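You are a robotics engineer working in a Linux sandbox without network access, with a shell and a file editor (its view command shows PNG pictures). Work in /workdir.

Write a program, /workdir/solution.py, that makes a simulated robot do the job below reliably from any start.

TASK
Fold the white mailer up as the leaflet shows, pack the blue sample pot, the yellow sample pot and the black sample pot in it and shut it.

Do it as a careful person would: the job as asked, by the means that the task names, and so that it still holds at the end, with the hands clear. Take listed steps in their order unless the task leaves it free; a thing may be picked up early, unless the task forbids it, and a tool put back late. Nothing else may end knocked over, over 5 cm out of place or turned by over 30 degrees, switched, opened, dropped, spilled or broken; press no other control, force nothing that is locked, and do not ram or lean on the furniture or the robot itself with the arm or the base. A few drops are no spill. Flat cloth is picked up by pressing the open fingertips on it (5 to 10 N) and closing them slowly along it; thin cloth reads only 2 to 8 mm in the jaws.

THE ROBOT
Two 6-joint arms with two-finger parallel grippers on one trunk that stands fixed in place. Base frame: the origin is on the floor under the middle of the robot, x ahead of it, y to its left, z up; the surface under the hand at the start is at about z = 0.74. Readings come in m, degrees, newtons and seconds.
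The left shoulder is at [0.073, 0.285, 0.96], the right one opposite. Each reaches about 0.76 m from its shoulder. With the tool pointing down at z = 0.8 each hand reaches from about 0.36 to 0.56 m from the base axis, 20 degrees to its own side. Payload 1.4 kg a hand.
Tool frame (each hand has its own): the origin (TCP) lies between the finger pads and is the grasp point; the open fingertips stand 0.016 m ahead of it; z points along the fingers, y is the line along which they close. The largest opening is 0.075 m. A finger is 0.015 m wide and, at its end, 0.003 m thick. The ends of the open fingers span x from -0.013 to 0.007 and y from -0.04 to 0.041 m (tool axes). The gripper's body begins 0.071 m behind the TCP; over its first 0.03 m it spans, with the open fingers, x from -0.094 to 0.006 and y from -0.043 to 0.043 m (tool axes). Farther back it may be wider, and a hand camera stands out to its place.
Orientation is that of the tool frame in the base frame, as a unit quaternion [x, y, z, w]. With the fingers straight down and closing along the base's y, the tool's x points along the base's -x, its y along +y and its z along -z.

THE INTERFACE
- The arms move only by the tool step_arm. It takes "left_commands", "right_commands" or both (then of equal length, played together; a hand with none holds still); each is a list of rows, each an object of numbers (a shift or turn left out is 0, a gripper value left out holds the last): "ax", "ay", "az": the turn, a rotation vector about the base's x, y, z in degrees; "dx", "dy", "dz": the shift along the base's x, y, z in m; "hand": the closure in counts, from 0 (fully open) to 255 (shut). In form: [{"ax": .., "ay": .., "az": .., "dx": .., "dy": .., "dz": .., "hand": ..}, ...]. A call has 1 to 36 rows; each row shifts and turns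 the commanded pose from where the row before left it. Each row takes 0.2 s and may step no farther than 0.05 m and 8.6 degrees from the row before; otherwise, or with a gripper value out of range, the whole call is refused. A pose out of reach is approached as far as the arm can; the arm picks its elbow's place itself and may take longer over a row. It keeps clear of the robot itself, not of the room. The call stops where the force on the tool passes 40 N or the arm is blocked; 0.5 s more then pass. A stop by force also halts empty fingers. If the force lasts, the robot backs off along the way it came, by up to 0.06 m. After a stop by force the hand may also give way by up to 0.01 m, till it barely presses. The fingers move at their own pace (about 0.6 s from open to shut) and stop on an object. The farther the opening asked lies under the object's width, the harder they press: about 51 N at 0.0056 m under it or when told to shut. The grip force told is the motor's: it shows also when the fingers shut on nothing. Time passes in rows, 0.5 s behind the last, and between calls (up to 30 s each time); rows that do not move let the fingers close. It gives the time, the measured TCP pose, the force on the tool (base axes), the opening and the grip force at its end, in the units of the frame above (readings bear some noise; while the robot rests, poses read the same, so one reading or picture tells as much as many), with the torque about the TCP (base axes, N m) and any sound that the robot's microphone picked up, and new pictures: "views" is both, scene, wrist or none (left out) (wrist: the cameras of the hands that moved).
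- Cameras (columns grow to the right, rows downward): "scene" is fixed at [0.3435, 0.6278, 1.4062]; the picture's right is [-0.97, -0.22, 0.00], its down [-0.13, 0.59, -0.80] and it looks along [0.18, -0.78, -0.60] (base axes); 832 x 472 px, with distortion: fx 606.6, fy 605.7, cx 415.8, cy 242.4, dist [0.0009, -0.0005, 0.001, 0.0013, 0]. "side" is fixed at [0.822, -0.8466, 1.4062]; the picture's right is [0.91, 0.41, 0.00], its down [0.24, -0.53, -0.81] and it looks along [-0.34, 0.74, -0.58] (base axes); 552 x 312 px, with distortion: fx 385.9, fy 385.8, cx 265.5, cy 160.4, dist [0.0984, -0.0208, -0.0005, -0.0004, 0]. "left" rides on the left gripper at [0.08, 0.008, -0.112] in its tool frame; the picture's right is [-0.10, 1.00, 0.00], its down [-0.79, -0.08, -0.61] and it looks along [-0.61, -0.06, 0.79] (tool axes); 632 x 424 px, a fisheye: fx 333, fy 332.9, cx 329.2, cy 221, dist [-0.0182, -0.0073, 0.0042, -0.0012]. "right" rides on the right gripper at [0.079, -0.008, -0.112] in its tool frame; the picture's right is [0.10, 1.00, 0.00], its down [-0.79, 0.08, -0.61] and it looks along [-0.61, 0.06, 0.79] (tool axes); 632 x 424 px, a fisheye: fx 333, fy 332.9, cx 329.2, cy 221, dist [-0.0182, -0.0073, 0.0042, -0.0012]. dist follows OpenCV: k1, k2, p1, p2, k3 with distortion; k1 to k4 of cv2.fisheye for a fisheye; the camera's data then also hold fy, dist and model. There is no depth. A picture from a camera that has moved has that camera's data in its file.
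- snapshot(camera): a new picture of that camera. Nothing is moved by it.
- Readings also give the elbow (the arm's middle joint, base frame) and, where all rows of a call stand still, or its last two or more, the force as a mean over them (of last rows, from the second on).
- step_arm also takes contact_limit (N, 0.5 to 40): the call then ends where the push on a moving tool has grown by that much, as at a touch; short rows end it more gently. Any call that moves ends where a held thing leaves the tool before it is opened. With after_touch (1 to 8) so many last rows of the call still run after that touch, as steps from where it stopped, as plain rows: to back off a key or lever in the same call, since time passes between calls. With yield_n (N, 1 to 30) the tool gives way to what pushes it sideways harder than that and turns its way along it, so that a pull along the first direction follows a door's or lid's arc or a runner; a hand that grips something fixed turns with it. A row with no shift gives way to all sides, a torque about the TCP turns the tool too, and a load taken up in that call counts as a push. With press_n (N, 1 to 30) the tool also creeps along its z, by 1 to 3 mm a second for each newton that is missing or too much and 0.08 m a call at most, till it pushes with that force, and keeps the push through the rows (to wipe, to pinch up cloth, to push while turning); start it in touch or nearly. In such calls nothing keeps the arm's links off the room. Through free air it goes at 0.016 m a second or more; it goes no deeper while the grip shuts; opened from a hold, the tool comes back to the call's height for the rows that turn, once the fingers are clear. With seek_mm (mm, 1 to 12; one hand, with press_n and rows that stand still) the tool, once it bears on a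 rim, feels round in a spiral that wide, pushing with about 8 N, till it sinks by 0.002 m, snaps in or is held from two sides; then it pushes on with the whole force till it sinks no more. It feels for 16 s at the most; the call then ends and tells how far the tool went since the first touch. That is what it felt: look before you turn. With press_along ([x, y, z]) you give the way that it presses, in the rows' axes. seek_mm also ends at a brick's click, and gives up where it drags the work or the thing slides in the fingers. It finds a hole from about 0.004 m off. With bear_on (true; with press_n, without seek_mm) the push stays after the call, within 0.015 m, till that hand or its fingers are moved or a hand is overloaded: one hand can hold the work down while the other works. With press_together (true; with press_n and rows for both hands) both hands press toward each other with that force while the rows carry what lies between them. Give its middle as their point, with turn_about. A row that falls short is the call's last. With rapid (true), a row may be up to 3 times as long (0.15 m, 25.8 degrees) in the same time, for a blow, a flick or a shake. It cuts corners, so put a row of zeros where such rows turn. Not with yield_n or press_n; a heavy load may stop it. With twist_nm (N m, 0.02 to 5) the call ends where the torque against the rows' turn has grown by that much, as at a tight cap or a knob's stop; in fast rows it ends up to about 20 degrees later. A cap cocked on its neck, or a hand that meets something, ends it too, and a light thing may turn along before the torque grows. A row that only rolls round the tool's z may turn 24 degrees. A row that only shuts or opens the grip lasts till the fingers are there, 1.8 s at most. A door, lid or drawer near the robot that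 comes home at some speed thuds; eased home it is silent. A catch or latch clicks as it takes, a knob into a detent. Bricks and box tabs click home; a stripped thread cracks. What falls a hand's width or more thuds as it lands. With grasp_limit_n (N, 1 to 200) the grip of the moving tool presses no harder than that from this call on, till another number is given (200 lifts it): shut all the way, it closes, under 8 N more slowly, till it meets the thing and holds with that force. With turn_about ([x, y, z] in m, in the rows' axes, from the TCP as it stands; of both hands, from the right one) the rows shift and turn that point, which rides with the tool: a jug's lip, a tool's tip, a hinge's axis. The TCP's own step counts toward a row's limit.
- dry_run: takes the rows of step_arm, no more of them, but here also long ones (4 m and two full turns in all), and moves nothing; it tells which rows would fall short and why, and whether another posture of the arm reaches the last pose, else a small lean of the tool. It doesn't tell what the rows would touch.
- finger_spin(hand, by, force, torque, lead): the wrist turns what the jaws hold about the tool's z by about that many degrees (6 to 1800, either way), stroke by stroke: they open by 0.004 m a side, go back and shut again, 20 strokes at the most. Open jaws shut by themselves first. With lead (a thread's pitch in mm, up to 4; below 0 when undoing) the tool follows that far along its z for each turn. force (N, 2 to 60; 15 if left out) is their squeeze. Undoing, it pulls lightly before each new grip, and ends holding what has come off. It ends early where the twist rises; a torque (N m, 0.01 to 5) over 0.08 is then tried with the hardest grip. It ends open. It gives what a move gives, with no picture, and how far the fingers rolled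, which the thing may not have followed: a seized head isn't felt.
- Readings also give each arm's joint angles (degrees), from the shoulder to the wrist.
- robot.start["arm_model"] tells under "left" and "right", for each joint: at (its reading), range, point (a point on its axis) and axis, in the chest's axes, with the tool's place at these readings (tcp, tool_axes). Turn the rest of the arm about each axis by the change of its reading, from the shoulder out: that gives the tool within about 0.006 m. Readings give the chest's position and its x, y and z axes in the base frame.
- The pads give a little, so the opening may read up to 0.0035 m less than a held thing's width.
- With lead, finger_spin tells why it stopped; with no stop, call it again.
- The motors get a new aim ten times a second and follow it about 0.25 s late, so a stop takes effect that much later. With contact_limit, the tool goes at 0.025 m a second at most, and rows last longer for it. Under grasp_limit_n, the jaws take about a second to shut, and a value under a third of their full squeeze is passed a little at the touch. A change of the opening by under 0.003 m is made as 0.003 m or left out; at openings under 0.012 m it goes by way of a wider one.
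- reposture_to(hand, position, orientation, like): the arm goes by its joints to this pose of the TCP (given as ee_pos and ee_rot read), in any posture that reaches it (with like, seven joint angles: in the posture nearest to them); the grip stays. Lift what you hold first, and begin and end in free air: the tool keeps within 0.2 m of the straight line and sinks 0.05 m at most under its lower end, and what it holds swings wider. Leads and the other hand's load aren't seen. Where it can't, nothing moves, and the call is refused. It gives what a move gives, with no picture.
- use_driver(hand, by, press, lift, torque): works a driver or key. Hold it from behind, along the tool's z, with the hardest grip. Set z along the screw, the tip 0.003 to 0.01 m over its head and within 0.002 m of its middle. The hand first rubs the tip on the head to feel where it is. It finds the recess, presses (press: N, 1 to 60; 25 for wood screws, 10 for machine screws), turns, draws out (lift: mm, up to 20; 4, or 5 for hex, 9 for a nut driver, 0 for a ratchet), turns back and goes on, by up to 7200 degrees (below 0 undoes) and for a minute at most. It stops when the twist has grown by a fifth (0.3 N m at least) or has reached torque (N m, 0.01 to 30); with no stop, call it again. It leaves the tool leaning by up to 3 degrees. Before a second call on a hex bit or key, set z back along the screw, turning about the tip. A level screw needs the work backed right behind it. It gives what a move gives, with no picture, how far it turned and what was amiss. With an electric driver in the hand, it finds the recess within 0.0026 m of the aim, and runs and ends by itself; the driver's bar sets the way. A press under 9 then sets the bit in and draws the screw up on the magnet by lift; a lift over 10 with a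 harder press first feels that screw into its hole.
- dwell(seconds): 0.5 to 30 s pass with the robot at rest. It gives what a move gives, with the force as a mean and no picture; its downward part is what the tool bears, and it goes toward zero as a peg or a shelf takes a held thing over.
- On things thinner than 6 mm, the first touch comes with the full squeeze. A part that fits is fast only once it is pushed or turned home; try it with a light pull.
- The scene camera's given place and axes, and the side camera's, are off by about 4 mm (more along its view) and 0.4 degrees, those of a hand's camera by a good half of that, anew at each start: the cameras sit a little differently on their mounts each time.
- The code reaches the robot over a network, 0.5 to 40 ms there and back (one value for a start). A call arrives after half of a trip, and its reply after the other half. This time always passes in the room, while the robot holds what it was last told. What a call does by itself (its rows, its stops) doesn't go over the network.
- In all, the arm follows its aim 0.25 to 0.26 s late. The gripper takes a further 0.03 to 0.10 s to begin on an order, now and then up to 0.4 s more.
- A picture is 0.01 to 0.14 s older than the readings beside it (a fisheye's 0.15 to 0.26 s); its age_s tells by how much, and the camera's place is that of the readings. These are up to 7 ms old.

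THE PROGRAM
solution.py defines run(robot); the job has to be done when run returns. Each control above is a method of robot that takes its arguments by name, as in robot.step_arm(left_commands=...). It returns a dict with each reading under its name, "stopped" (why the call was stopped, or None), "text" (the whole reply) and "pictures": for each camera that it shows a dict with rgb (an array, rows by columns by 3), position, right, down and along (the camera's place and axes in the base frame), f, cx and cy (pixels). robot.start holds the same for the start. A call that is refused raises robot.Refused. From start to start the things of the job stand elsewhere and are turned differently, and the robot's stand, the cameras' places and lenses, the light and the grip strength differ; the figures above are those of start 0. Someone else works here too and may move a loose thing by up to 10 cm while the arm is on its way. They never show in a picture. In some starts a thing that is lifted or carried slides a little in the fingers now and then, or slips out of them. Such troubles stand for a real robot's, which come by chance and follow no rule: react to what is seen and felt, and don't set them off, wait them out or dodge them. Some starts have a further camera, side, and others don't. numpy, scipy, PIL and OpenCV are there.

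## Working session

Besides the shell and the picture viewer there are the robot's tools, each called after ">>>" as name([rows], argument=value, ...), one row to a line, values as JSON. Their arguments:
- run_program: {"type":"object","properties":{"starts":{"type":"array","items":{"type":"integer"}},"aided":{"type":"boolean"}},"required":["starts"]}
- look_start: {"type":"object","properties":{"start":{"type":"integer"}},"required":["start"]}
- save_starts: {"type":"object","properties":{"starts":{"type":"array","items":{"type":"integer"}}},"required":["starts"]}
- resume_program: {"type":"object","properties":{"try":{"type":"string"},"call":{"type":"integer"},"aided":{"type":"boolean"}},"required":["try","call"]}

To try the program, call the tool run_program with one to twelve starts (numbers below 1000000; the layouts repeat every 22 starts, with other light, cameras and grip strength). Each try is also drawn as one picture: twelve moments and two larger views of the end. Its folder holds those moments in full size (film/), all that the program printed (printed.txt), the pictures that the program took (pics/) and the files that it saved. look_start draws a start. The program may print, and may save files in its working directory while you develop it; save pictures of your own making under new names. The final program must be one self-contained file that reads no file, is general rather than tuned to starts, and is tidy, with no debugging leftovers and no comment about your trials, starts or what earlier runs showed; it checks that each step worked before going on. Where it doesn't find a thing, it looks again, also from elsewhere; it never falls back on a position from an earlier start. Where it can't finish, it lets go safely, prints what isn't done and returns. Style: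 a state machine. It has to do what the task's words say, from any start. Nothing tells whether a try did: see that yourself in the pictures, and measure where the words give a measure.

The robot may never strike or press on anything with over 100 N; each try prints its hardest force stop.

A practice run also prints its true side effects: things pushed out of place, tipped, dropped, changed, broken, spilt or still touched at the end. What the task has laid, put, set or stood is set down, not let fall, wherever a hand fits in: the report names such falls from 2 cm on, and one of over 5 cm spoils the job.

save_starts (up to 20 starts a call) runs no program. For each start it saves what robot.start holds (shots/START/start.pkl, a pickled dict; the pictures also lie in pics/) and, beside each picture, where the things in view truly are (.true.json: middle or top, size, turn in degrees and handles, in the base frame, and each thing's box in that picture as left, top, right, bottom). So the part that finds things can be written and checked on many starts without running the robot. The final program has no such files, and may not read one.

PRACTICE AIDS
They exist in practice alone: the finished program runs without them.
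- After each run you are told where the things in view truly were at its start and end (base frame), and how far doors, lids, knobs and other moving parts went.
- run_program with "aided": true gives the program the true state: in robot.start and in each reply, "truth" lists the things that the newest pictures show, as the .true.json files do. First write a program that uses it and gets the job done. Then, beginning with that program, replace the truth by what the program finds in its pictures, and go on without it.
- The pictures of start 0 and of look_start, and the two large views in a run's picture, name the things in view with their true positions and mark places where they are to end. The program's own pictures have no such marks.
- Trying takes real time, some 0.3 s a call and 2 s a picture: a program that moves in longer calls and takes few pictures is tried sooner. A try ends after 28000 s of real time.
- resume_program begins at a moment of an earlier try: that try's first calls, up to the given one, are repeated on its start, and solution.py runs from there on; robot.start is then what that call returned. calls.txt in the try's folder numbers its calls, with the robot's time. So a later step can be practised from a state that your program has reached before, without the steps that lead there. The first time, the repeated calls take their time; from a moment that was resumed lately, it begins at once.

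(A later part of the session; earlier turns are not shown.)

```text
truly, parts that move: white mailer left lid wing turns from 90 (shut) to 0 (open) degrees: 0 at the start, 0 to 172 on the way, 103.2 at the end; white mailer left back ear turns from 90 (shut) to 0 (open) degrees: 0 at the start, 0 to 154.2 on the way, 89.6 at the end; white mailer left front ear turns from 90 (shut) to 0 (open) degrees: -0 at the start, -27.2 to 150 on the way, 89.5 at the end; white mailer lid turns from 90 (shut) to 0 (open) degrees: -0 at the start, -1.8 to 91 on the way, 91 at the end; white mailer back wall turns from 90 (shut) to 0 (open) degrees: -0 at the start, -0.2 to 91.2 on the way, 91.2 at the end; white mailer front wall turns from 90 (shut) to 0 (open) degrees: 0 at the start, 0 to 147.8 on the way, 89.2 at the end; white mailer tuck flap turns from 90 (shut) to 0 (open) degrees: -0 at the start, -0 to 115.2 on the way, 88.6 at the end; white mailer left outer wall turns from 90 (shut) to 0 (open) degrees: 0 at the start, 0 to 90.4 on the way, 89.6 at the end
DONE #464 t=824 real=1306 end

start 75: the program ran to its end; ended at 832 s after 467 calls; force stops 0; side effects: none; picture: runs/120_start75/film.png
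truly, at the start (base frame, m): white mailer middle [0.367, -0.077, 0.741], turned -57.0 degrees; blue sample pot middle [0.37, 0.309, 0.752], turned -81.0 degrees; white mailer inside top [0.37, -0.074, 0.743], turned -57.0 degrees; yellow sample pot middle [0.583, -0.261, 0.752], turned -25.0 degrees; black sample pot middle [0.548, -0.378, 0.752], turned 2.0 degrees; white mailer left wall top middle [0.279, 0.057, 0.741], turned to 0.0 degrees (shut 90.0, open 0.0); white mailer left inner wall middle [0.26, 0.086, 0.741], turned to 0.0 degrees (shut 90.0, open 0.0); white mailer left outer wall middle [0.298, 0.028, 0.741], turned to 0.0 degrees (shut 90.0, open 0.0); white mailer left front ear middle [0.226, -0.029, 0.741], turned to -0.0 degrees (shut 90.0, open 0.0); white mailer left back ear middle [0.379, 0.072, 0.741], turned to 0.0 degrees (shut 90.0, open 0.0); white mailer front wall middle [0.29, -0.128, 0.741], turned to 0.0 degrees (shut 90.0, open 0.0); white mailer back wall middle [0.445, -0.025, 0.741], turned to -0.0 degrees (shut 90.0, open 0.0); white mailer left lid wing middle [0.464, 0.113, 0.741], turned to 0.0 degrees (shut 90.0, open 0.0); white mailer lid middle [0.521, 0.025, 0.741], turned to -0.0 degrees (shut 90.0, open 0.0); white mailer right outer wall middle [0.436, -0.181, 0.741], turned to 0.0 degrees (shut 90.0, open 0.0); white mailer right front ear middle [0.355, -0.225, 0.741], turned to -0.0 degrees (shut 90.0, open 0.0)
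truly, at the end (base frame, m): white mailer middle [0.442, 0.045, 0.741], turned -80.0 degrees; blue sample pot middle [0.453, 0.077, 0.755], turned -72.0 degrees; white mailer inside top [0.446, 0.046, 0.743], turned -80.0 degrees; yellow sample pot middle [0.464, 0.019, 0.755], turned -21.0 degrees; black sample pot middle [0.417, 0.036, 0.755], turned 24.0 degrees; white mailer left wall top middle [0.426, 0.134, 0.805], turned to 82.2 degrees (shut 90.0, open 0.0); white mailer left front ear middle [0.392, 0.128, 0.772], turned to 89.5 degrees (shut 90.0, open 0.0); white mailer left outer wall middle [0.426, 0.137, 0.773], turned to 89.6 degrees (shut 90.0, open 0.0); white mailer left inner wall middle [0.427, 0.13, 0.774], turned to 97.1 degrees (shut 90.0, open 0.0); white mailer left lid wing middle [0.429, 0.121, 0.779], turned to 103.2 degrees (shut 90.0, open 0.0); white mailer left back ear middle [0.459, 0.14, 0.771], turned to 89.6 degrees (shut 90.0, open 0.0); white mailer lid middle [0.442, 0.045, 0.802], turned to 91.0 degrees (shut 90.0, open 0.0); white mailer front wall middle [0.381, 0.035, 0.773], turned to 89.2 degrees (shut 90.0, open 0.0); white mailer tuck flap middle [0.384, 0.035, 0.772], turned to 88.6 degrees (shut 90.0, open 0.0); white mailer right front ear middle [0.423, -0.05, 0.772], turned to 89.5 degrees (shut 90.0, open 0.0); white mailer right wall top middle [0.457, -0.044, 0.805], turned to 80.2 degrees (shut 90.0, open 0.0)
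truly, parts that move: white mailer left wall top turns from 90 (shut) to 0 (open) degrees: 0 at the start, 0 to 98.1 on the way, 82.2 at the end; white mailer left inner wall turns from 90 (shut) to 0 (open) degrees: 0 at the start, 0 to 110.6 on the way, 97.1 at the end; white mailer left outer wall turns from 90 (shut) to 0 (open) degrees: 0 at the start, 0 to 90.4 on the way, 89.6 at the end; white mailer left front ear turns from 90 (shut) to 0 (open) degrees: -0 at the start, -22 to 150.5 on the way, 89.5 at the end; white mailer left back ear turns from 90 (shut) to 0 (open) degrees: 0 at the start, 0 to 153.2 on the way, 89.6 at the end; white mailer front wall turns from 90 (shut) to 0 (open) degrees: 0 at the start, 0 to 146 on the way, 89.2 at the end; white mailer back wall turns from 90 (shut) to 0 (open) degrees: -0 at the start, -0.2 to 91.2 on the way, 91.2 at the end; white mailer left lid wing turns from 90 (shut) to 0 (open) degrees: 0 at the start, 0 to 172 on the way, 103.2 at the end
DONE #467 t=832 real=1305 end

start 65: the program ran to its end; ended at 816 s after 458 calls; force stops 0; side effects: none; picture: runs/120_start65/film.png
truly, at the start (base frame, m): white mailer middle [0.446, -0.058, 0.741], turned 4.0 degrees; blue sample pot middle [0.27, 0.347, 0.752], turned 133.0 degrees; white mailer inside top [0.445, -0.054, 0.743], turned 4.0 degrees; yellow sample pot middle [0.394, -0.329, 0.752], turned -12.0 degrees; black sample pot middle [0.429, -0.26, 0.752], turned -172.0 degrees; white mailer left front ear middle [0.334, -0.157, 0.741], turned to -0.0 degrees (shut 90.0, open 0.0); white mailer front wall middle [0.452, -0.151, 0.741], turned to 0.0 degrees (shut 90.0, open 0.0); white mailer left back ear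 middle [0.323, 0.026, 0.741], turned to 0.0 degrees (shut 90.0, open 0.0); white mailer left outer wall middle [0.321, -0.066, 0.741], turned to 0.0 degrees (shut 90.0, open 0.0); white mailer left lid wing middle [0.329, 0.12, 0.741], turned to 0.0 degrees (shut 90.0, open 0.0); white mailer left wall top middle [0.286, -0.068, 0.741], turned to 0.0 degrees (shut 90.0, open 0.0); white mailer left inner wall middle [0.252, -0.07, 0.741], turned to 0.0 degrees (shut 90.0, open 0.0); white mailer lid middle [0.434, 0.126, 0.741], turned to -0.0 degrees (shut 90.0, open 0.0); white mailer back wall middle [0.44, 0.035, 0.741], turned to -0.0 degrees (shut 90.0, open 0.0); white mailer right front ear middle [0.569, -0.142, 0.741], turned to -0.0 degrees (shut 90.0, open 0.0); white mailer tuck flap middle [0.429, 0.213, 0.741], turned to -0.0 degrees (shut 90.0, open 0.0)
truly, at the end (base frame, m): white mailer middle [0.446, 0.047, 0.741], turned -81.0 degrees; blue sample pot middle [0.462, 0.073, 0.755], turned 92.0 degrees; white mailer inside top [0.45, 0.047, 0.743], turned -81.0 degrees; yellow sample pot middle [0.47, 0.023, 0.755], turned 3.0 degrees; black sample pot middle [0.418, 0.041, 0.755], turned -164.0 degrees; white mailer left wall top middle [0.432, 0.136, 0.805], turned to 81.2 degrees (shut 90.0, open 0.0); white mailer left front ear middle [0.398, 0.13, 0.772], turned to 89.5 degrees (shut 90.0, open 0.0); white mailer left outer wall middle [0.432, 0.139, 0.773], turned to 89.6 degrees (shut 90.0, open 0.0); white mailer left inner wall middle [0.433, 0.132, 0.775], turned to 98.1 degrees (shut 90.0, open 0.0); white mailer left lid wing middle [0.434, 0.122, 0.779], turned to 103.2 degrees (shut 90.0, open 0.0); white mailer left back ear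 middle [0.465, 0.141, 0.771], turned to 89.6 degrees (shut 90.0, open 0.0); white mailer lid middle [0.447, 0.047, 0.802], turned to 91.1 degrees (shut 90.0, open 0.0); white mailer front wall middle [0.385, 0.037, 0.773], turned to 89.2 degrees (shut 90.0, open 0.0); white mailer tuck flap middle [0.388, 0.037, 0.772], turned to 88.5 degrees (shut 90.0, open 0.0); white mailer right front ear middle [0.427, -0.048, 0.772], turned to 89.6 degrees (shut 90.0, open 0.0); white mailer right wall top middle [0.461, -0.042, 0.805], turned to 79.7 degrees (shut 90.0, open 0.0)
truly, parts that move: white mailer left front ear turns from 90 (shut) to 0 (open) degrees: -0 at the start, -26.9 to 149 on the way, 89.5 at the end; white mailer front wall turns from 90 (shut) to 0 (open) degrees: 0 at the start, 0 to 147.8 on the way, 89.2 at the end; white mailer left back ear turns from 90 (shut) to 0 (open) degrees: 0 at the start, 0 to 154 on the way, 89.6 at the end; white mailer left outer wall turns from 90 (shut) to 0 (open) degrees: 0 at the start, 0 to 90.4 on the way, 89.6 at the end; white mailer left lid wing turns from 90 (shut) to 0 (open) degrees: 0 at the start, 0 to 172 on the way, 103.2 at the end; white mailer left wall top turns from 90 (shut) to 0 (open) degrees: 0 at the start, 0 to 98.2 on the way, 81.2 at the end; white mailer left inner wall turns from 90 (shut) to 0 (open) degrees: 0 at the start, 0 to 110.7 on the way, 98.1 at the end; white mailer lid turns from 90 (shut) to 0 (open) degrees: -0 at the start, -1.2 to 91.1 on the way, 91.1 at the end
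DONE #458 t=816 real=1303 end

start 144: the program ran to its end; ended at 851 s after 467 calls; force stops 0; side effects: none; picture: runs/120_start144/film.png
truly, at the start (base frame, m): white mailer middle [0.444, 0.037, 0.741], turned -73.0 degrees; blue sample pot middle [0.575, 0.356, 0.752], turned 16.0 degrees; white mailer inside top [0.447, 0.039, 0.743], turned -73.0 degrees; yellow sample pot middle [0.63, -0.19, 0.752], turned -87.0 degrees; black sample pot middle [0.718, -0.177, 0.752], turned 21.0 degrees; white mailer left wall top middle [0.398, 0.191, 0.741], turned to 0.0 degrees (shut 90.0, open 0.0); white mailer left outer wall middle [0.408, 0.157, 0.741], turned to 0.0 degrees (shut 90.0, open 0.0); white mailer left inner wall middle [0.388, 0.224, 0.741], turned to 0.0 degrees (shut 90.0, open 0.0); white mailer left front ear middle [0.322, 0.124, 0.741], turned to -0.0 degrees (shut 90.0, open 0.0); white mailer left back ear middle [0.498, 0.176, 0.741], turned to 0.0 degrees (shut 90.0, open 0.0); white mailer front wall middle [0.355, 0.011, 0.741], turned to 0.0 degrees (shut 90.0, open 0.0); white mailer back wall middle [0.533, 0.064, 0.741], turned to -0.0 degrees (shut 90.0, open 0.0); white mailer left lid wing middle [0.591, 0.191, 0.741], turned to 0.0 degrees (shut 90.0, open 0.0); white mailer lid middle [0.62, 0.09, 0.741], turned to -0.0 degrees (shut 90.0, open 0.0); white mailer right front ear middle [0.389, -0.101, 0.741], turned to -0.0 degrees (shut 90.0, open 0.0); white mailer right outer wall middle [0.479, -0.082, 0.741], turned to 0.0 degrees (shut 90.0, open 0.0)
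truly, at the end (base frame, m): white mailer middle [0.454, 0.064, 0.741], turned -89.0 degrees; blue sample pot middle [0.468, 0.095, 0.755], turned 16.0 degrees; white mailer inside top [0.458, 0.064, 0.743], turned -89.0 degrees; yellow sample pot middle [0.47, 0.036, 0.755], turned -97.0 degrees; black sample pot middle [0.422, 0.062, 0.755], turned 12.0 degrees; white mailer left wall top middle [0.452, 0.154, 0.805], turned to 81.5 degrees (shut 90.0, open 0.0); white mailer left front ear middle [0.418, 0.153, 0.772], turned to 89.5 degrees (shut 90.0, open 0.0); white mailer left outer wall middle [0.452, 0.157, 0.773], turned to 89.6 degrees (shut 90.0, open 0.0); white mailer left inner wall middle [0.452, 0.15, 0.775], turned to 97.8 degrees (shut 90.0, open 0.0); white mailer left lid wing middle [0.453, 0.14, 0.779], turned to 103.2 degrees (shut 90.0, open 0.0); white mailer left back ear middle [0.486, 0.154, 0.771], turned to 89.6 degrees (shut 90.0, open 0.0); white mailer front wall middle [0.392, 0.062, 0.773], turned to 89.2 degrees (shut 90.0, open 0.0); white mailer tuck flap middle [0.395, 0.062, 0.772], turned to 88.6 degrees (shut 90.0, open 0.0); white mailer lid middle [0.454, 0.064, 0.802], turned to 91.0 degrees (shut 90.0, open 0.0); white mailer right wall top middle [0.456, -0.026, 0.805], turned to 80.8 degrees (shut 90.0, open 0.0); white mailer right outer wall middle [0.456, -0.03, 0.773], turned to 89.6 degrees (shut 90.0, open 0.0)
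truly, parts that move: white mailer left wall top turns from 90 (shut) to 0 (open) degrees: 0 at the start, 0 to 98.2 on the way, 81.5 at the end; white mailer left outer wall turns from 90 (shut) to 0 (open) degrees: 0 at the start, -2.1 to 90.4 on the way, 89.6 at the end; white mailer left inner wall turns from 90 (shut) to 0 (open) degrees: 0 at the start, 0 to 110.3 on the way, 97.8 at the end; white mailer left front ear turns from 90 (shut) to 0 (open) degrees: -0 at the start, -21.4 to 151.4 on the way, 89.5 at the end; white mailer left back ear turns from 90 (shut) to 0 (open) degrees: 0 at the start, 0 to 153.2 on the way, 89.6 at the end; white mailer front wall turns from 90 (shut) to 0 (open) degrees: 0 at the start, 0 to 145.7 on the way, 89.2 at the end; white mailer back wall turns from 90 (shut) to 0 (open) degrees: -0 at the start, -0.9 to 91.2 on the way, 91.2 at the end; white mailer left lid wing turns from 90 (shut) to 0 (open) degrees: 0 at the start, 0 to 172 on the way, 103.2 at the end
DONE #467 t=852 real=1301 end

start 145: the program ran to its end; ended at 870 s after 497 calls; force stops 0; side effects: none; picture: runs/120_start145/film.png
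truly, at the start (base frame, m): white mailer middle [0.372, -0.089, 0.741], turned -84.0 degrees; blue sample pot middle [0.261, 0.186, 0.752], turned 117.0 degrees; white mailer inside top [0.376, -0.089, 0.743], turned -84.0 degrees; yellow sample pot middle [0.3, -0.402, 0.752], turned 123.0 degrees; black sample pot middle [0.395, -0.406, 0.752], turned 128.0 degrees; white mailer right front ear middle [0.293, -0.216, 0.741], turned to -0.0 degrees (shut 90.0, open 0.0); white mailer right wall top middle [0.389, -0.248, 0.741], turned to 0.0 degrees (shut 90.0, open 0.0); white mailer right inner wall middle [0.392, -0.282, 0.741], turned to 0.0 degrees (shut 90.0, open 0.0); white mailer right outer wall middle [0.385, -0.214, 0.741], turned to 0.0 degrees (shut 90.0, open 0.0); white mailer left front ear middle [0.268, 0.018, 0.741], turned to -0.0 degrees (shut 90.0, open 0.0); white mailer left outer wall middle [0.358, 0.035, 0.741], turned to 0.0 degrees (shut 90.0, open 0.0); white mailer left wall top middle [0.355, 0.07, 0.741], turned to 0.0 degrees (shut 90.0, open 0.0); white mailer front wall middle [0.279, -0.099, 0.741], turned to 0.0 degrees (shut 90.0, open 0.0); white mailer left inner wall middle [0.351, 0.104, 0.741], turned to 0.0 degrees (shut 90.0, open 0.0); white mailer right back ear middle [0.475, -0.196, 0.741], turned to 0.0 degrees (shut 90.0, open 0.0); white mailer left back ear middle [0.45, 0.037, 0.741], turned to 0.0 degrees (shut 90.0, open 0.0)
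truly, at the end (base frame, m): white mailer middle [0.45, 0.036, 0.741], turned -81.0 degrees; blue sample pot middle [0.459, 0.068, 0.755], turned -176.0 degrees; yellow sample pot middle [0.467, 0.007, 0.755], turned 152.0 degrees; black sample pot middle [0.419, 0.029, 0.755], turned 156.0 degrees; white mailer left wall top middle [0.436, 0.125, 0.805], turned to 81.7 degrees (shut 90.0, open 0.0); white mailer left front ear middle [0.402, 0.12, 0.772], turned to 89.5 degrees (shut 90.0, open 0.0); white mailer left outer wall middle [0.436, 0.128, 0.773], turned to 89.6 degrees (shut 90.0, open 0.0); white mailer left inner wall middle [0.437, 0.121, 0.774], turned to 97.6 degrees (shut 90.0, open 0.0); white mailer left lid wing middle [0.438, 0.112, 0.779], turned to 103.2 degrees (shut 90.0, open 0.0); white mailer lid middle [0.45, 0.036, 0.802], turned to 91.0 degrees (shut 90.0, open 0.0); white mailer front wall middle [0.389, 0.026, 0.773], turned to 89.2 degrees (shut 90.0, open 0.0); white mailer tuck flap middle [0.391, 0.027, 0.772], turned to 88.6 degrees (shut 90.0, open 0.0); white mailer right front ear middle [0.429, -0.059, 0.772], turned to 89.5 degrees (shut 90.0, open 0.0); white mailer right wall top middle [0.463, -0.053, 0.805], turned to 80.3 degrees (shut 90.0, open 0.0); white mailer right outer wall middle [0.464, -0.057, 0.773], turned to 89.6 degrees (shut 90.0, open 0.0); white mailer back wall middle [0.51, 0.045, 0.773], turned to 91.2 degrees (shut 90.0, open 0.0)
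truly, parts that move: white mailer right front ear turns from 90 (shut) to 0 (open) degrees: -0 at the start, -26.9 to 149.8 on the way, 89.5 at the end; white mailer right wall top turns from 90 (shut) to 0 (open) degrees: 0 at the start, 0 to 97.7 on the way, 80.3 at the end; white mailer right inner wall turns from 90 (shut) to 0 (open) degrees: 0 at the start, -0.1 to 104.8 on the way, 98.9 at the end; white mailer right outer wall turns from 90 (shut) to 0 (open) degrees: 0 at the start, 0 to 90.4 on the way, 89.6 at the end; white mailer left front ear turns from 90 (shut) to 0 (open) degrees: -0 at the start, -26.9 to 148.3 on the way, 89.5 at the end; white mailer left outer wall turns from 90 (shut) to 0 (open) degrees: 0 at the start, 0 to 90.4 on the way, 89.6 at the end; white mailer left wall top turns from 90 (shut) to 0 (open) degrees: 0 at the start, 0 to 98.4 on the way, 81.7 at the end; white mailer front wall turns from 90 (shut) to 0 (open) degrees: 0 at the start, 0 to 147.7 on the way, 89.2 at the end
DONE #497 t=870 real=1373 end

start 146: the program ran to its end; ended at 893 s after 514 calls; force stops 0; side effects: none; picture: runs/120_start146/film.png
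truly, at the start (base frame, m): white mailer middle [0.505, 0.151, 0.741], turned 147.0 degrees; blue sample pot middle [0.425, 0.481, 0.752], turned 77.0 degrees; white mailer inside top [0.503, 0.148, 0.743], turned 147.0 degrees; yellow sample pot middle [0.349, -0.338, 0.752], turned -98.0 degrees; black sample pot middle [0.583, -0.19, 0.752], turned 148.0 degrees; white mailer right inner wall middle [0.342, 0.257, 0.741], turned to 0.0 degrees (shut 90.0, open 0.0); white mailer right wall top middle [0.371, 0.238, 0.741], turned to 0.0 degrees (shut 90.0, open 0.0); white mailer right outer wall middle [0.4, 0.219, 0.741], turned to 0.0 degrees (shut 90.0, open 0.0); white mailer right back ear middle [0.356, 0.138, 0.741], turned to 0.0 degrees (shut 90.0, open 0.0); white mailer right front ear middle [0.457, 0.292, 0.741], turned to -0.0 degrees (shut 90.0, open 0.0); white mailer right lid wing middle [0.315, 0.053, 0.741], turned to 0.0 degrees (shut 90.0, open 0.0); white mailer back wall middle [0.454, 0.073, 0.741], turned to -0.0 degrees (shut 90.0, open 0.0); white mailer front wall middle [0.555, 0.229, 0.741], turned to 0.0 degrees (shut 90.0, open 0.0); white mailer lid middle [0.404, -0.004, 0.741], turned to -0.0 degrees (shut 90.0, open 0.0); white mailer tuck flap middle [0.356, -0.077, 0.741], turned to -0.0 degrees (shut 90.0, open 0.0); white mailer left back ear middle [0.553, 0.01, 0.741], turned to 0.0 degrees (shut 90.0, open 0.0)
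truly, at the end (base frame, m): white mailer middle [0.44, 0.052, 0.741], turned -80.0 degrees; blue sample pot middle [0.448, 0.086, 0.755], turned 61.0 degrees; white mailer inside top [0.444, 0.053, 0.743], turned -80.0 degrees; yellow sample pot middle [0.461, 0.031, 0.755], turned -81.0 degrees; black sample pot middle [0.413, 0.051, 0.755], turned 155.0 degrees; white mailer left wall top middle [0.425, 0.141, 0.805], turned to 81.5 degrees (shut 90.0, open 0.0); white mailer left front ear middle [0.391, 0.136, 0.772], turned to 89.5 degrees (shut 90.0, open 0.0); white mailer left outer wall middle [0.424, 0.145, 0.773], turned to 89.6 degrees (shut 90.0, open 0.0); white mailer left inner wall middle [0.426, 0.138, 0.774], turned to 97.8 degrees (shut 90.0, open 0.0); white mailer left lid wing middle [0.427, 0.128, 0.779], turned to 103.3 degrees (shut 90.0, open 0.0); white mailer left back ear middle [0.458, 0.147, 0.771], turned to 89.6 degrees (shut 90.0, open 0.0); white mailer lid middle [0.44, 0.052, 0.802], turned to 91.0 degrees (shut 90.0, open 0.0); white mailer front wall middle [0.379, 0.042, 0.773], turned to 89.2 degrees (shut 90.0, open 0.0); white mailer tuck flap middle [0.382, 0.043, 0.772], turned to 88.5 degrees (shut 90.0, open 0.0); white mailer right front ear middle [0.421, -0.042, 0.772], turned to 89.5 degrees (shut 90.0, open 0.0); white mailer right wall top middle [0.455, -0.036, 0.805], turned to 80.2 degrees (shut 90.0, open 0.0)
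truly, parts that move: white mailer right inner wall turns from 90 (shut) to 0 (open) degrees: 0 at the start, -0.1 to 110.3 on the way, 99 at the end; white mailer right wall top turns from 90 (shut) to 0 (open) degrees: 0 at the start, -0.1 to 98.1 on the way, 80.2 at the end; white mailer right outer wall turns from 90 (shut) to 0 (open) degrees: 0 at the start, 0 to 90.4 on the way, 89.6 at the end; white mailer right back ear turns from 90 (shut) to 0 (open) degrees: 0 at the start, 0 to 153.7 on the way, 89.6 at the end; white mailer right front ear turns from 90 (shut) to 0 (open) degrees: -0 at the start, -29.1 to 151.1 on the way, 89.5 at the end; white mailer right lid wing turns from 90 (shut) to 0 (open) degrees: 0 at the start, 0 to 172 on the way, 103.3 at the end; white mailer back wall turns from 90 (shut) to 0 (open) degrees: -0 at the start, -0.4 to 91.2 on the way, 91.2 at the end; white mailer front wall turns from 90 (shut) to 0 (open) degrees: 0 at the start, 0 to 148.8 on the way, 89.2 at the end
DONE #514 t=893 real=1444 end

start 147: the program ran to its end; ended at 942 s after 547 calls; force stops 0; side effects: none; picture: runs/120_start147/film.png
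truly, at the start (base frame, m): white mailer middle [0.462, -0.026, 0.741], turned -42.0 degrees; blue sample pot middle [0.417, 0.255, 0.752], turned 78.0 degrees; white mailer inside top [0.465, -0.023, 0.743], turned -42.0 degrees; yellow sample pot middle [0.507, -0.317, 0.752], turned 128.0 degrees; black sample pot middle [0.338, -0.285, 0.752], turned -110.0 degrees; white mailer left inner wall middle [0.319, 0.104, 0.741], turned to 0.0 degrees (shut 90.0, open 0.0); white mailer left wall top middle [0.344, 0.081, 0.741], turned to 0.0 degrees (shut 90.0, open 0.0); white mailer left front ear middle [0.314, -0.015, 0.741], turned to -0.0 degrees (shut 90.0, open 0.0); white mailer left outer wall middle [0.37, 0.058, 0.741], turned to 0.0 degrees (shut 90.0, open 0.0); white mailer left back ear middle [0.437, 0.121, 0.741], turned to 0.0 degrees (shut 90.0, open 0.0); white mailer front wall middle [0.4, -0.095, 0.741], turned to 0.0 degrees (shut 90.0, open 0.0); white mailer right front ear middle [0.488, -0.173, 0.741], turned to -0.0 degrees (shut 90.0, open 0.0); white mailer back wall middle [0.525, 0.043, 0.741], turned to -0.0 degrees (shut 90.0, open 0.0); white mailer left lid wing middle [0.509, 0.182, 0.741], turned to 0.0 degrees (shut 90.0, open 0.0); white mailer right outer wall middle [0.555, -0.11, 0.741], turned to 0.0 degrees (shut 90.0, open 0.0); white mailer right wall top middle [0.581, -0.134, 0.741], turned to 0.0 degrees (shut 90.0, open 0.0)
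truly, at the end (base frame, m): white mailer middle [0.452, 0.051, 0.741], turned -81.0 degrees; blue sample pot middle [0.461, 0.078, 0.755], turned 95.0 degrees; white mailer inside top [0.456, 0.051, 0.743], turned -81.0 degrees; yellow sample pot middle [0.474, 0.025, 0.755], turned -152.0 degrees; black sample pot middle [0.423, 0.046, 0.755], turned -100.0 degrees; white mailer left wall top middle [0.439, 0.14, 0.805], turned to 82.5 degrees (shut 90.0, open 0.0); white mailer left front ear middle [0.405, 0.134, 0.772], turned to 89.5 degrees (shut 90.0, open 0.0); white mailer left outer wall middle [0.438, 0.143, 0.773], turned to 89.6 degrees (shut 90.0, open 0.0); white mailer left inner wall middle [0.439, 0.136, 0.774], turned to 96.8 degrees (shut 90.0, open 0.0); white mailer left lid wing middle [0.441, 0.126, 0.779], turned to 103.2 degrees (shut 90.0, open 0.0); white mailer left back ear middle [0.472, 0.145, 0.771], turned to 89.6 degrees (shut 90.0, open 0.0); white mailer lid middle [0.453, 0.051, 0.802], turned to 91.1 degrees (shut 90.0, open 0.0); white mailer front wall middle [0.391, 0.041, 0.773], turned to 89.3 degrees (shut 90.0, open 0.0); white mailer tuck flap middle [0.394, 0.042, 0.772], turned to 88.5 degrees (shut 90.0, open 0.0); white mailer right front ear middle [0.432, -0.044, 0.772], turned to 89.5 degrees (shut 90.0, open 0.0); white mailer right wall top middle [0.466, -0.039, 0.805], turned to 80.7 degrees (shut 90.0, open 0.0)
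truly, parts that move: white mailer left inner wall turns from 90 (shut) to 0 (open) degrees: 0 at the start, -0.1 to 110.6 on the way, 96.8 at the end; white mailer left wall top turns from 90 (shut) to 0 (open) degrees: 0 at the start, -0.1 to 98.2 on the way, 82.5 at the end; white mailer left front ear turns from 90 (shut) to 0 (open) degrees: -0 at the start, -25.1 to 149.6 on the way, 89.5 at the end; white mailer left outer wall turns from 90 (shut) to 0 (open) degrees: 0 at the start, 0 to 90.4 on the way, 89.6 at the end; white mailer left back ear turns from 90 (shut) to 0 (open) degrees: 0 at the start, 0 to 153.5 on the way, 89.6 at the end; white mailer front wall turns from 90 (shut) to 0 (open) degrees: 0 at the start, 0 to 147.1 on the way, 89.3 at the end; white mailer right front ear turns from 90 (shut) to 0 (open) degrees: -0 at the start, -25.1 to 147.8 on the way, 89.5 at the end; white mailer back wall turns from 90 (shut) to 0 (open) degrees: -0 at the start, -0.3 to 91.2 on the way, 91.2 at the end
DONE #547 t=942 real=1520 end

start 148: the program ran to its end; ended at 838 s after 459 calls; force stops 0; side effects: none; picture: runs/120_start148/film.png
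truly, at the start (base frame, m): white mailer middle [0.488, -0.087, 0.741], turned -17.0 degrees; blue sample pot middle [0.256, 0.108, 0.752], turned 177.0 degrees; white mailer inside top [0.489, -0.084, 0.743], turned -17.0 degrees; yellow sample pot middle [0.372, -0.419, 0.752], turned -121.0 degrees; black sample pot middle [0.571, -0.359, 0.752], turned 36.0 degrees; white mailer left inner wall middle [0.303, -0.031, 0.741], turned to 0.0 degrees (shut 90.0, open 0.0); white mailer left wall top middle [0.335, -0.041, 0.741], turned to 0.0 degrees (shut 90.0, open 0.0); white mailer left outer wall middle [0.369, -0.051, 0.741], turned to 0.0 degrees (shut 90.0, open 0.0); white mailer left back ear middle [0.403, 0.035, 0.741], turned to 0.0 degrees (shut 90.0, open 0.0); white mailer left front ear middle [0.349, -0.141, 0.741], turned to -0.0 degrees (shut 90.0, open 0.0); white mailer left lid wing middle [0.441, 0.121, 0.741], turned to 0.0 degrees (shut 90.0, open 0.0); white mailer front wall middle [0.461, -0.176, 0.741], turned to 0.0 degrees (shut 90.0, open 0.0); white mailer back wall middle [0.515, 0.002, 0.741], turned to -0.0 degrees (shut 90.0, open 0.0); white mailer lid middle [0.542, 0.089, 0.741], turned to -0.0 degrees (shut 90.0, open 0.0); white mailer right front ear middle [0.574, -0.209, 0.741], turned to -0.0 degrees (shut 90.0, open 0.0); white mailer tuck flap middle [0.568, 0.173, 0.741], turned to -0.0 degrees (shut 90.0, open 0.0)
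truly, at the end (base frame, m): white mailer middle [0.452, 0.044, 0.741], turned -84.0 degrees; blue sample pot middle [0.471, 0.078, 0.755], turned -99.0 degrees; yellow sample pot middle [0.478, 0.023, 0.755], turned -93.0 degrees; black sample pot middle [0.43, 0.044, 0.755], turned 51.0 degrees; white mailer left wall top middle [0.443, 0.134, 0.805], turned to 79.9 degrees (shut 90.0, open 0.0); white mailer left front ear middle [0.409, 0.13, 0.772], turned to 89.5 degrees (shut 90.0, open 0.0); white mailer left outer wall middle [0.443, 0.137, 0.773], turned to 89.6 degrees (shut 90.0, open 0.0); white mailer left inner wall middle [0.443, 0.13, 0.775], turned to 99.3 degrees (shut 90.0, open 0.0); white mailer left lid wing middle [0.444, 0.12, 0.779], turned to 103.2 degrees (shut 90.0, open 0.0); white mailer left back ear middle [0.476, 0.137, 0.771], turned to 89.6 degrees (shut 90.0, open 0.0); white mailer lid middle [0.453, 0.044, 0.802], turned to 91.0 degrees (shut 90.0, open 0.0); white mailer front wall middle [0.391, 0.037, 0.773], turned to 89.2 degrees (shut 90.0, open 0.0); white mailer tuck flap middle [0.394, 0.038, 0.772], turned to 88.6 degrees (shut 90.0, open 0.0); white mailer right front ear middle [0.428, -0.049, 0.772], turned to 89.5 degrees (shut 90.0, open 0.0); white mailer right wall top middle [0.462, -0.046, 0.805], turned to 80.5 degrees (shut 90.0, open 0.0); white mailer right outer wall middle [0.462, -0.049, 0.773], turned to 89.6 degrees (shut 90.0, open 0.0)
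truly, parts that move: white mailer left inner wall turns from 90 (shut) to 0 (open) degrees: 0 at the start, 0 to 110.9 on the way, 99.3 at the end; white mailer left wall top turns from 90 (shut) to 0 (open) degrees: 0 at the start, -0.1 to 98.1 on the way, 79.9 at the end; white mailer left outer wall turns from 90 (shut) to 0 (open) degrees: 0 at the start, -0.1 to 90.4 on the way, 89.6 at the end; white mailer left back ear turns from 90 (shut) to 0 (open) degrees: 0 at the start, 0 to 153.8 on the way, 89.6 at the end; white mailer left front ear turns from 90 (shut) to 0 (open) degrees: -0 at the start, -29 to 148.3 on the way, 89.5 at the end; white mailer left lid wing turns from 90 (shut) to 0 (open) degrees: 0 at the start, 0 to 172 on the way, 103.2 at the end; white mailer front wall turns from 90 (shut) to 0 (open) degrees: 0 at the start, 0 to 148.8 on the way, 89.2 at the end; white mailer back wall turns from 90 (shut) to 0 (open) degrees: -0 at the start, -0.5 to 91.2 on the way, 91.2 at the end
DONE #459 t=838 real=1336 end

start 149: the program ran to its end; ended at 949 s after 544 calls; force stops 0; side effects: none; picture: runs/120_start149/film.png
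truly, at the start (base frame, m): white mailer middle [0.447, 0.221, 0.741], turned 85.0 degrees; blue sample pot middle [0.26, 0.444, 0.752], turned 153.0 degrees; white mailer inside top [0.443, 0.222, 0.743], turned 85.0 degrees; yellow sample pot middle [0.435, -0.225, 0.752], turned -122.0 degrees; black sample pot middle [0.592, -0.186, 0.752], turned 147.0 degrees; white mailer lid middle [0.263, 0.236, 0.741], turned to -0.0 degrees (shut 90.0, open 0.0); white mailer back wall middle [0.354, 0.229, 0.741], turned to -0.0 degrees (shut 90.0, open 0.0); white mailer right lid wing middle [0.27, 0.341, 0.741], turned to 0.0 degrees (shut 90.0, open 0.0); white mailer right back ear middle [0.365, 0.346, 0.741], turned to 0.0 degrees (shut 90.0, open 0.0); white mailer left lid wing middle [0.253, 0.131, 0.741], turned to 0.0 degrees (shut 90.0, open 0.0); white mailer tuck flap middle [0.175, 0.243, 0.741], turned to -0.0 degrees (shut 90.0, open 0.0); white mailer left back ear middle [0.346, 0.112, 0.741], turned to 0.0 degrees (shut 90.0, open 0.0); white mailer right outer wall middle [0.457, 0.346, 0.741], turned to 0.0 degrees (shut 90.0, open 0.0); white mailer left outer wall middle [0.437, 0.097, 0.741], turned to 0.0 degrees (shut 90.0, open 0.0); white mailer right wall top middle [0.46, 0.381, 0.741], turned to 0.0 degrees (shut 90.0, open 0.0); white mailer left wall top middle [0.434, 0.062, 0.741], turned to 0.0 degrees (shut 90.0, open 0.0)
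truly, at the end (base frame, m): white mailer middle [0.442, 0.036, 0.741], turned -80.0 degrees; blue sample pot middle [0.455, 0.068, 0.755], turned 98.0 degrees; white mailer inside top [0.446, 0.037, 0.743], turned -80.0 degrees; black sample pot middle [0.408, 0.028, 0.755], turned 145.0 degrees; white mailer left wall top middle [0.426, 0.125, 0.805], turned to 80.9 degrees (shut 90.0, open 0.0); white mailer left front ear middle [0.392, 0.119, 0.772], turned to 89.5 degrees (shut 90.0, open 0.0); white mailer left outer wall middle [0.425, 0.128, 0.773], turned to 89.6 degrees (shut 90.0, open 0.0); white mailer left inner wall middle [0.426, 0.121, 0.775], turned to 98.4 degrees (shut 90.0, open 0.0); white mailer left lid wing middle [0.428, 0.112, 0.779], turned to 103.2 degrees (shut 90.0, open 0.0); white mailer left back ear middle [0.458, 0.131, 0.771], turned to 89.6 degrees (shut 90.0, open 0.0); white mailer lid middle [0.442, 0.037, 0.802], turned to 91.0 degrees (shut 90.0, open 0.0); white mailer front wall middle [0.381, 0.025, 0.773], turned to 89.2 degrees (shut 90.0, open 0.0); white mailer tuck flap middle [0.384, 0.026, 0.772], turned to 88.6 degrees (shut 90.0, open 0.0); white mailer right front ear middle [0.424, -0.058, 0.772], turned to 89.5 degrees (shut 90.0, open 0.0); white mailer right wall top middle [0.458, -0.052, 0.805], turned to 80.4 degrees (shut 90.0, open 0.0); white mailer right outer wall middle [0.458, -0.056, 0.773], turned to 89.6 degrees (shut 90.0, open 0.0)
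truly, parts that move: white mailer lid turns from 90 (shut) to 0 (open) degrees: -0 at the start, -1.8 to 91 on the way, 91 at the end; white mailer back wall turns from 90 (shut) to 0 (open) degrees: -0 at the start, -0.4 to 91.2 on the way, 91.2 at the end; white mailer right lid wing turns from 90 (shut) to 0 (open) degrees: 0 at the start, -0.1 to 172 on the way, 103.3 at the end; white mailer right back ear turns from 90 (shut) to 0 (open) degrees: 0 at the start, 0 to 153.4 on the way, 89.6 at the end; white mailer left lid wing turns from 90 (shut) to 0 (open) degrees: 0 at the start, -0.6 to 172 on the way, 103.2 at the end; white mailer tuck flap turns from 90 (shut) to 0 (open) degrees: -0 at the start, -0 to 115.2 on the way, 88.6 at the end; white mailer left back ear turns from 90 (shut) to 0 (open) degrees: 0 at the start, 0 to 153.9 on the way, 89.6 at the end; white mailer right outer wall turns from 90 (shut) to 0 (open) degrees: 0 at the start, 0 to 90.4 on the way, 89.6 at the end
DONE #544 t=949 real=1502 end

start 150: the program ran to its end; ended at 851 s after 475 calls; force stops 0; side effects: none; picture: runs/120_start150/film.png
truly, at the start (base frame, m): white mailer middle [0.472, 0.069, 0.741], turned 161.0 degrees; blue sample pot middle [0.457, 0.253, 0.752], turned 131.0 degrees; white mailer inside top [0.471, 0.065, 0.743], turned 161.0 degrees; yellow sample pot middle [0.656, -0.401, 0.752], turned -163.0 degrees; black sample pot middle [0.444, -0.396, 0.752], turned -121.0 degrees; white mailer right outer wall middle [0.354, 0.109, 0.741], turned to 0.0 degrees (shut 90.0, open 0.0); white mailer right wall top middle [0.321, 0.12, 0.741], turned to 0.0 degrees (shut 90.0, open 0.0); white mailer right back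 ear middle [0.332, 0.02, 0.741], turned to 0.0 degrees (shut 90.0, open 0.0); white mailer tuck flap middle [0.385, -0.189, 0.741], turned to -0.0 degrees (shut 90.0, open 0.0); white mailer right inner wall middle [0.288, 0.131, 0.741], turned to 0.0 degrees (shut 90.0, open 0.0); white mailer lid middle [0.413, -0.106, 0.741], turned to -0.0 degrees (shut 90.0, open 0.0); white mailer right front ear middle [0.39, 0.194, 0.741], turned to -0.0 degrees (shut 90.0, open 0.0); white mailer right lid wing middle [0.313, -0.073, 0.741], turned to 0.0 degrees (shut 90.0, open 0.0); white mailer back wall middle [0.443, -0.019, 0.741], turned to -0.0 degrees (shut 90.0, open 0.0); white mailer left lid wing middle [0.513, -0.14, 0.741], turned to 0.0 degrees (shut 90.0, open 0.0); white mailer front wall middle [0.502, 0.157, 0.741], turned to 0.0 degrees (shut 90.0, open 0.0)
truly, at the end (base frame, m): white mailer middle [0.447, 0.038, 0.741], turned -80.0 degrees; blue sample pot middle [0.457, 0.071, 0.755], turned 149.0 degrees; white mailer inside top [0.451, 0.039, 0.743], turned -80.0 degrees; yellow sample pot middle [0.47, 0.014, 0.755], turned -146.0 degrees; black sample pot middle [0.421, 0.033, 0.755], turned -97.0 degrees; white mailer left wall top middle [0.432, 0.127, 0.805], turned to 81.8 degrees (shut 90.0, open 0.0); white mailer left front ear middle [0.398, 0.121, 0.772], turned to 89.5 degrees (shut 90.0, open 0.0); white mailer left outer wall middle [0.432, 0.131, 0.773], turned to 89.6 degrees (shut 90.0, open 0.0); white mailer left inner wall middle [0.433, 0.124, 0.774], turned to 97.5 degrees (shut 90.0, open 0.0); white mailer left lid wing middle [0.435, 0.114, 0.779], turned to 103.2 degrees (shut 90.0, open 0.0); white mailer left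 back ear middle [0.465, 0.133, 0.771], turned to 89.6 degrees (shut 90.0, open 0.0); white mailer lid middle [0.448, 0.038, 0.802], turned to 91.1 degrees (shut 90.0, open 0.0); white mailer front wall middle [0.386, 0.028, 0.773], turned to 89.2 degrees (shut 90.0, open 0.0); white mailer tuck flap middle [0.389, 0.028, 0.772], turned to 88.5 degrees (shut 90.0, open 0.0); white mailer right front ear middle [0.428, -0.056, 0.772], turned to 89.5 degrees (shut 90.0, open 0.0); white mailer right wall top middle [0.462, -0.051, 0.805], turned to 81.3 degrees (shut 90.0, open 0.0)
truly, parts that move: white mailer right outer wall turns from 90 (shut) to 0 (open) degrees: 0 at the start, 0 to 90.4 on the way, 89.6 at the end; white mailer right wall top turns from 90 (shut) to 0 (open) degrees: 0 at the start, 0 to 98.1 on the way, 81.3 at the end; white mailer right back ear turns from 90 (shut) to 0 (open) degrees: 0 at the start, 0 to 153.8 on the way, 89.6 at the end; white mailer tuck flap turns from 90 (shut) to 0 (open) degrees: -0 at the start, -0 to 115.2 on the way, 88.5 at the end; white mailer right inner wall turns from 90 (shut) to 0 (open) degrees: 0 at the start, 0 to 109.9 on the way, 98 at the end; white mailer lid turns from 90 (shut) to 0 (open) degrees: -0 at the start, -1.6 to 91.1 on the way, 91.1 at the end; white mailer right front ear turns from 90 (shut) to 0 (open) degrees: -0 at the start, -27.3 to 149.2 on the way, 89.5 at the end; white mailer right lid wing turns from 90 (shut) to 0 (open) degrees: 0 at the start, 0 to 172 on the way, 103.3 at the end
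DONE #475 t=851 real=1313 end
```

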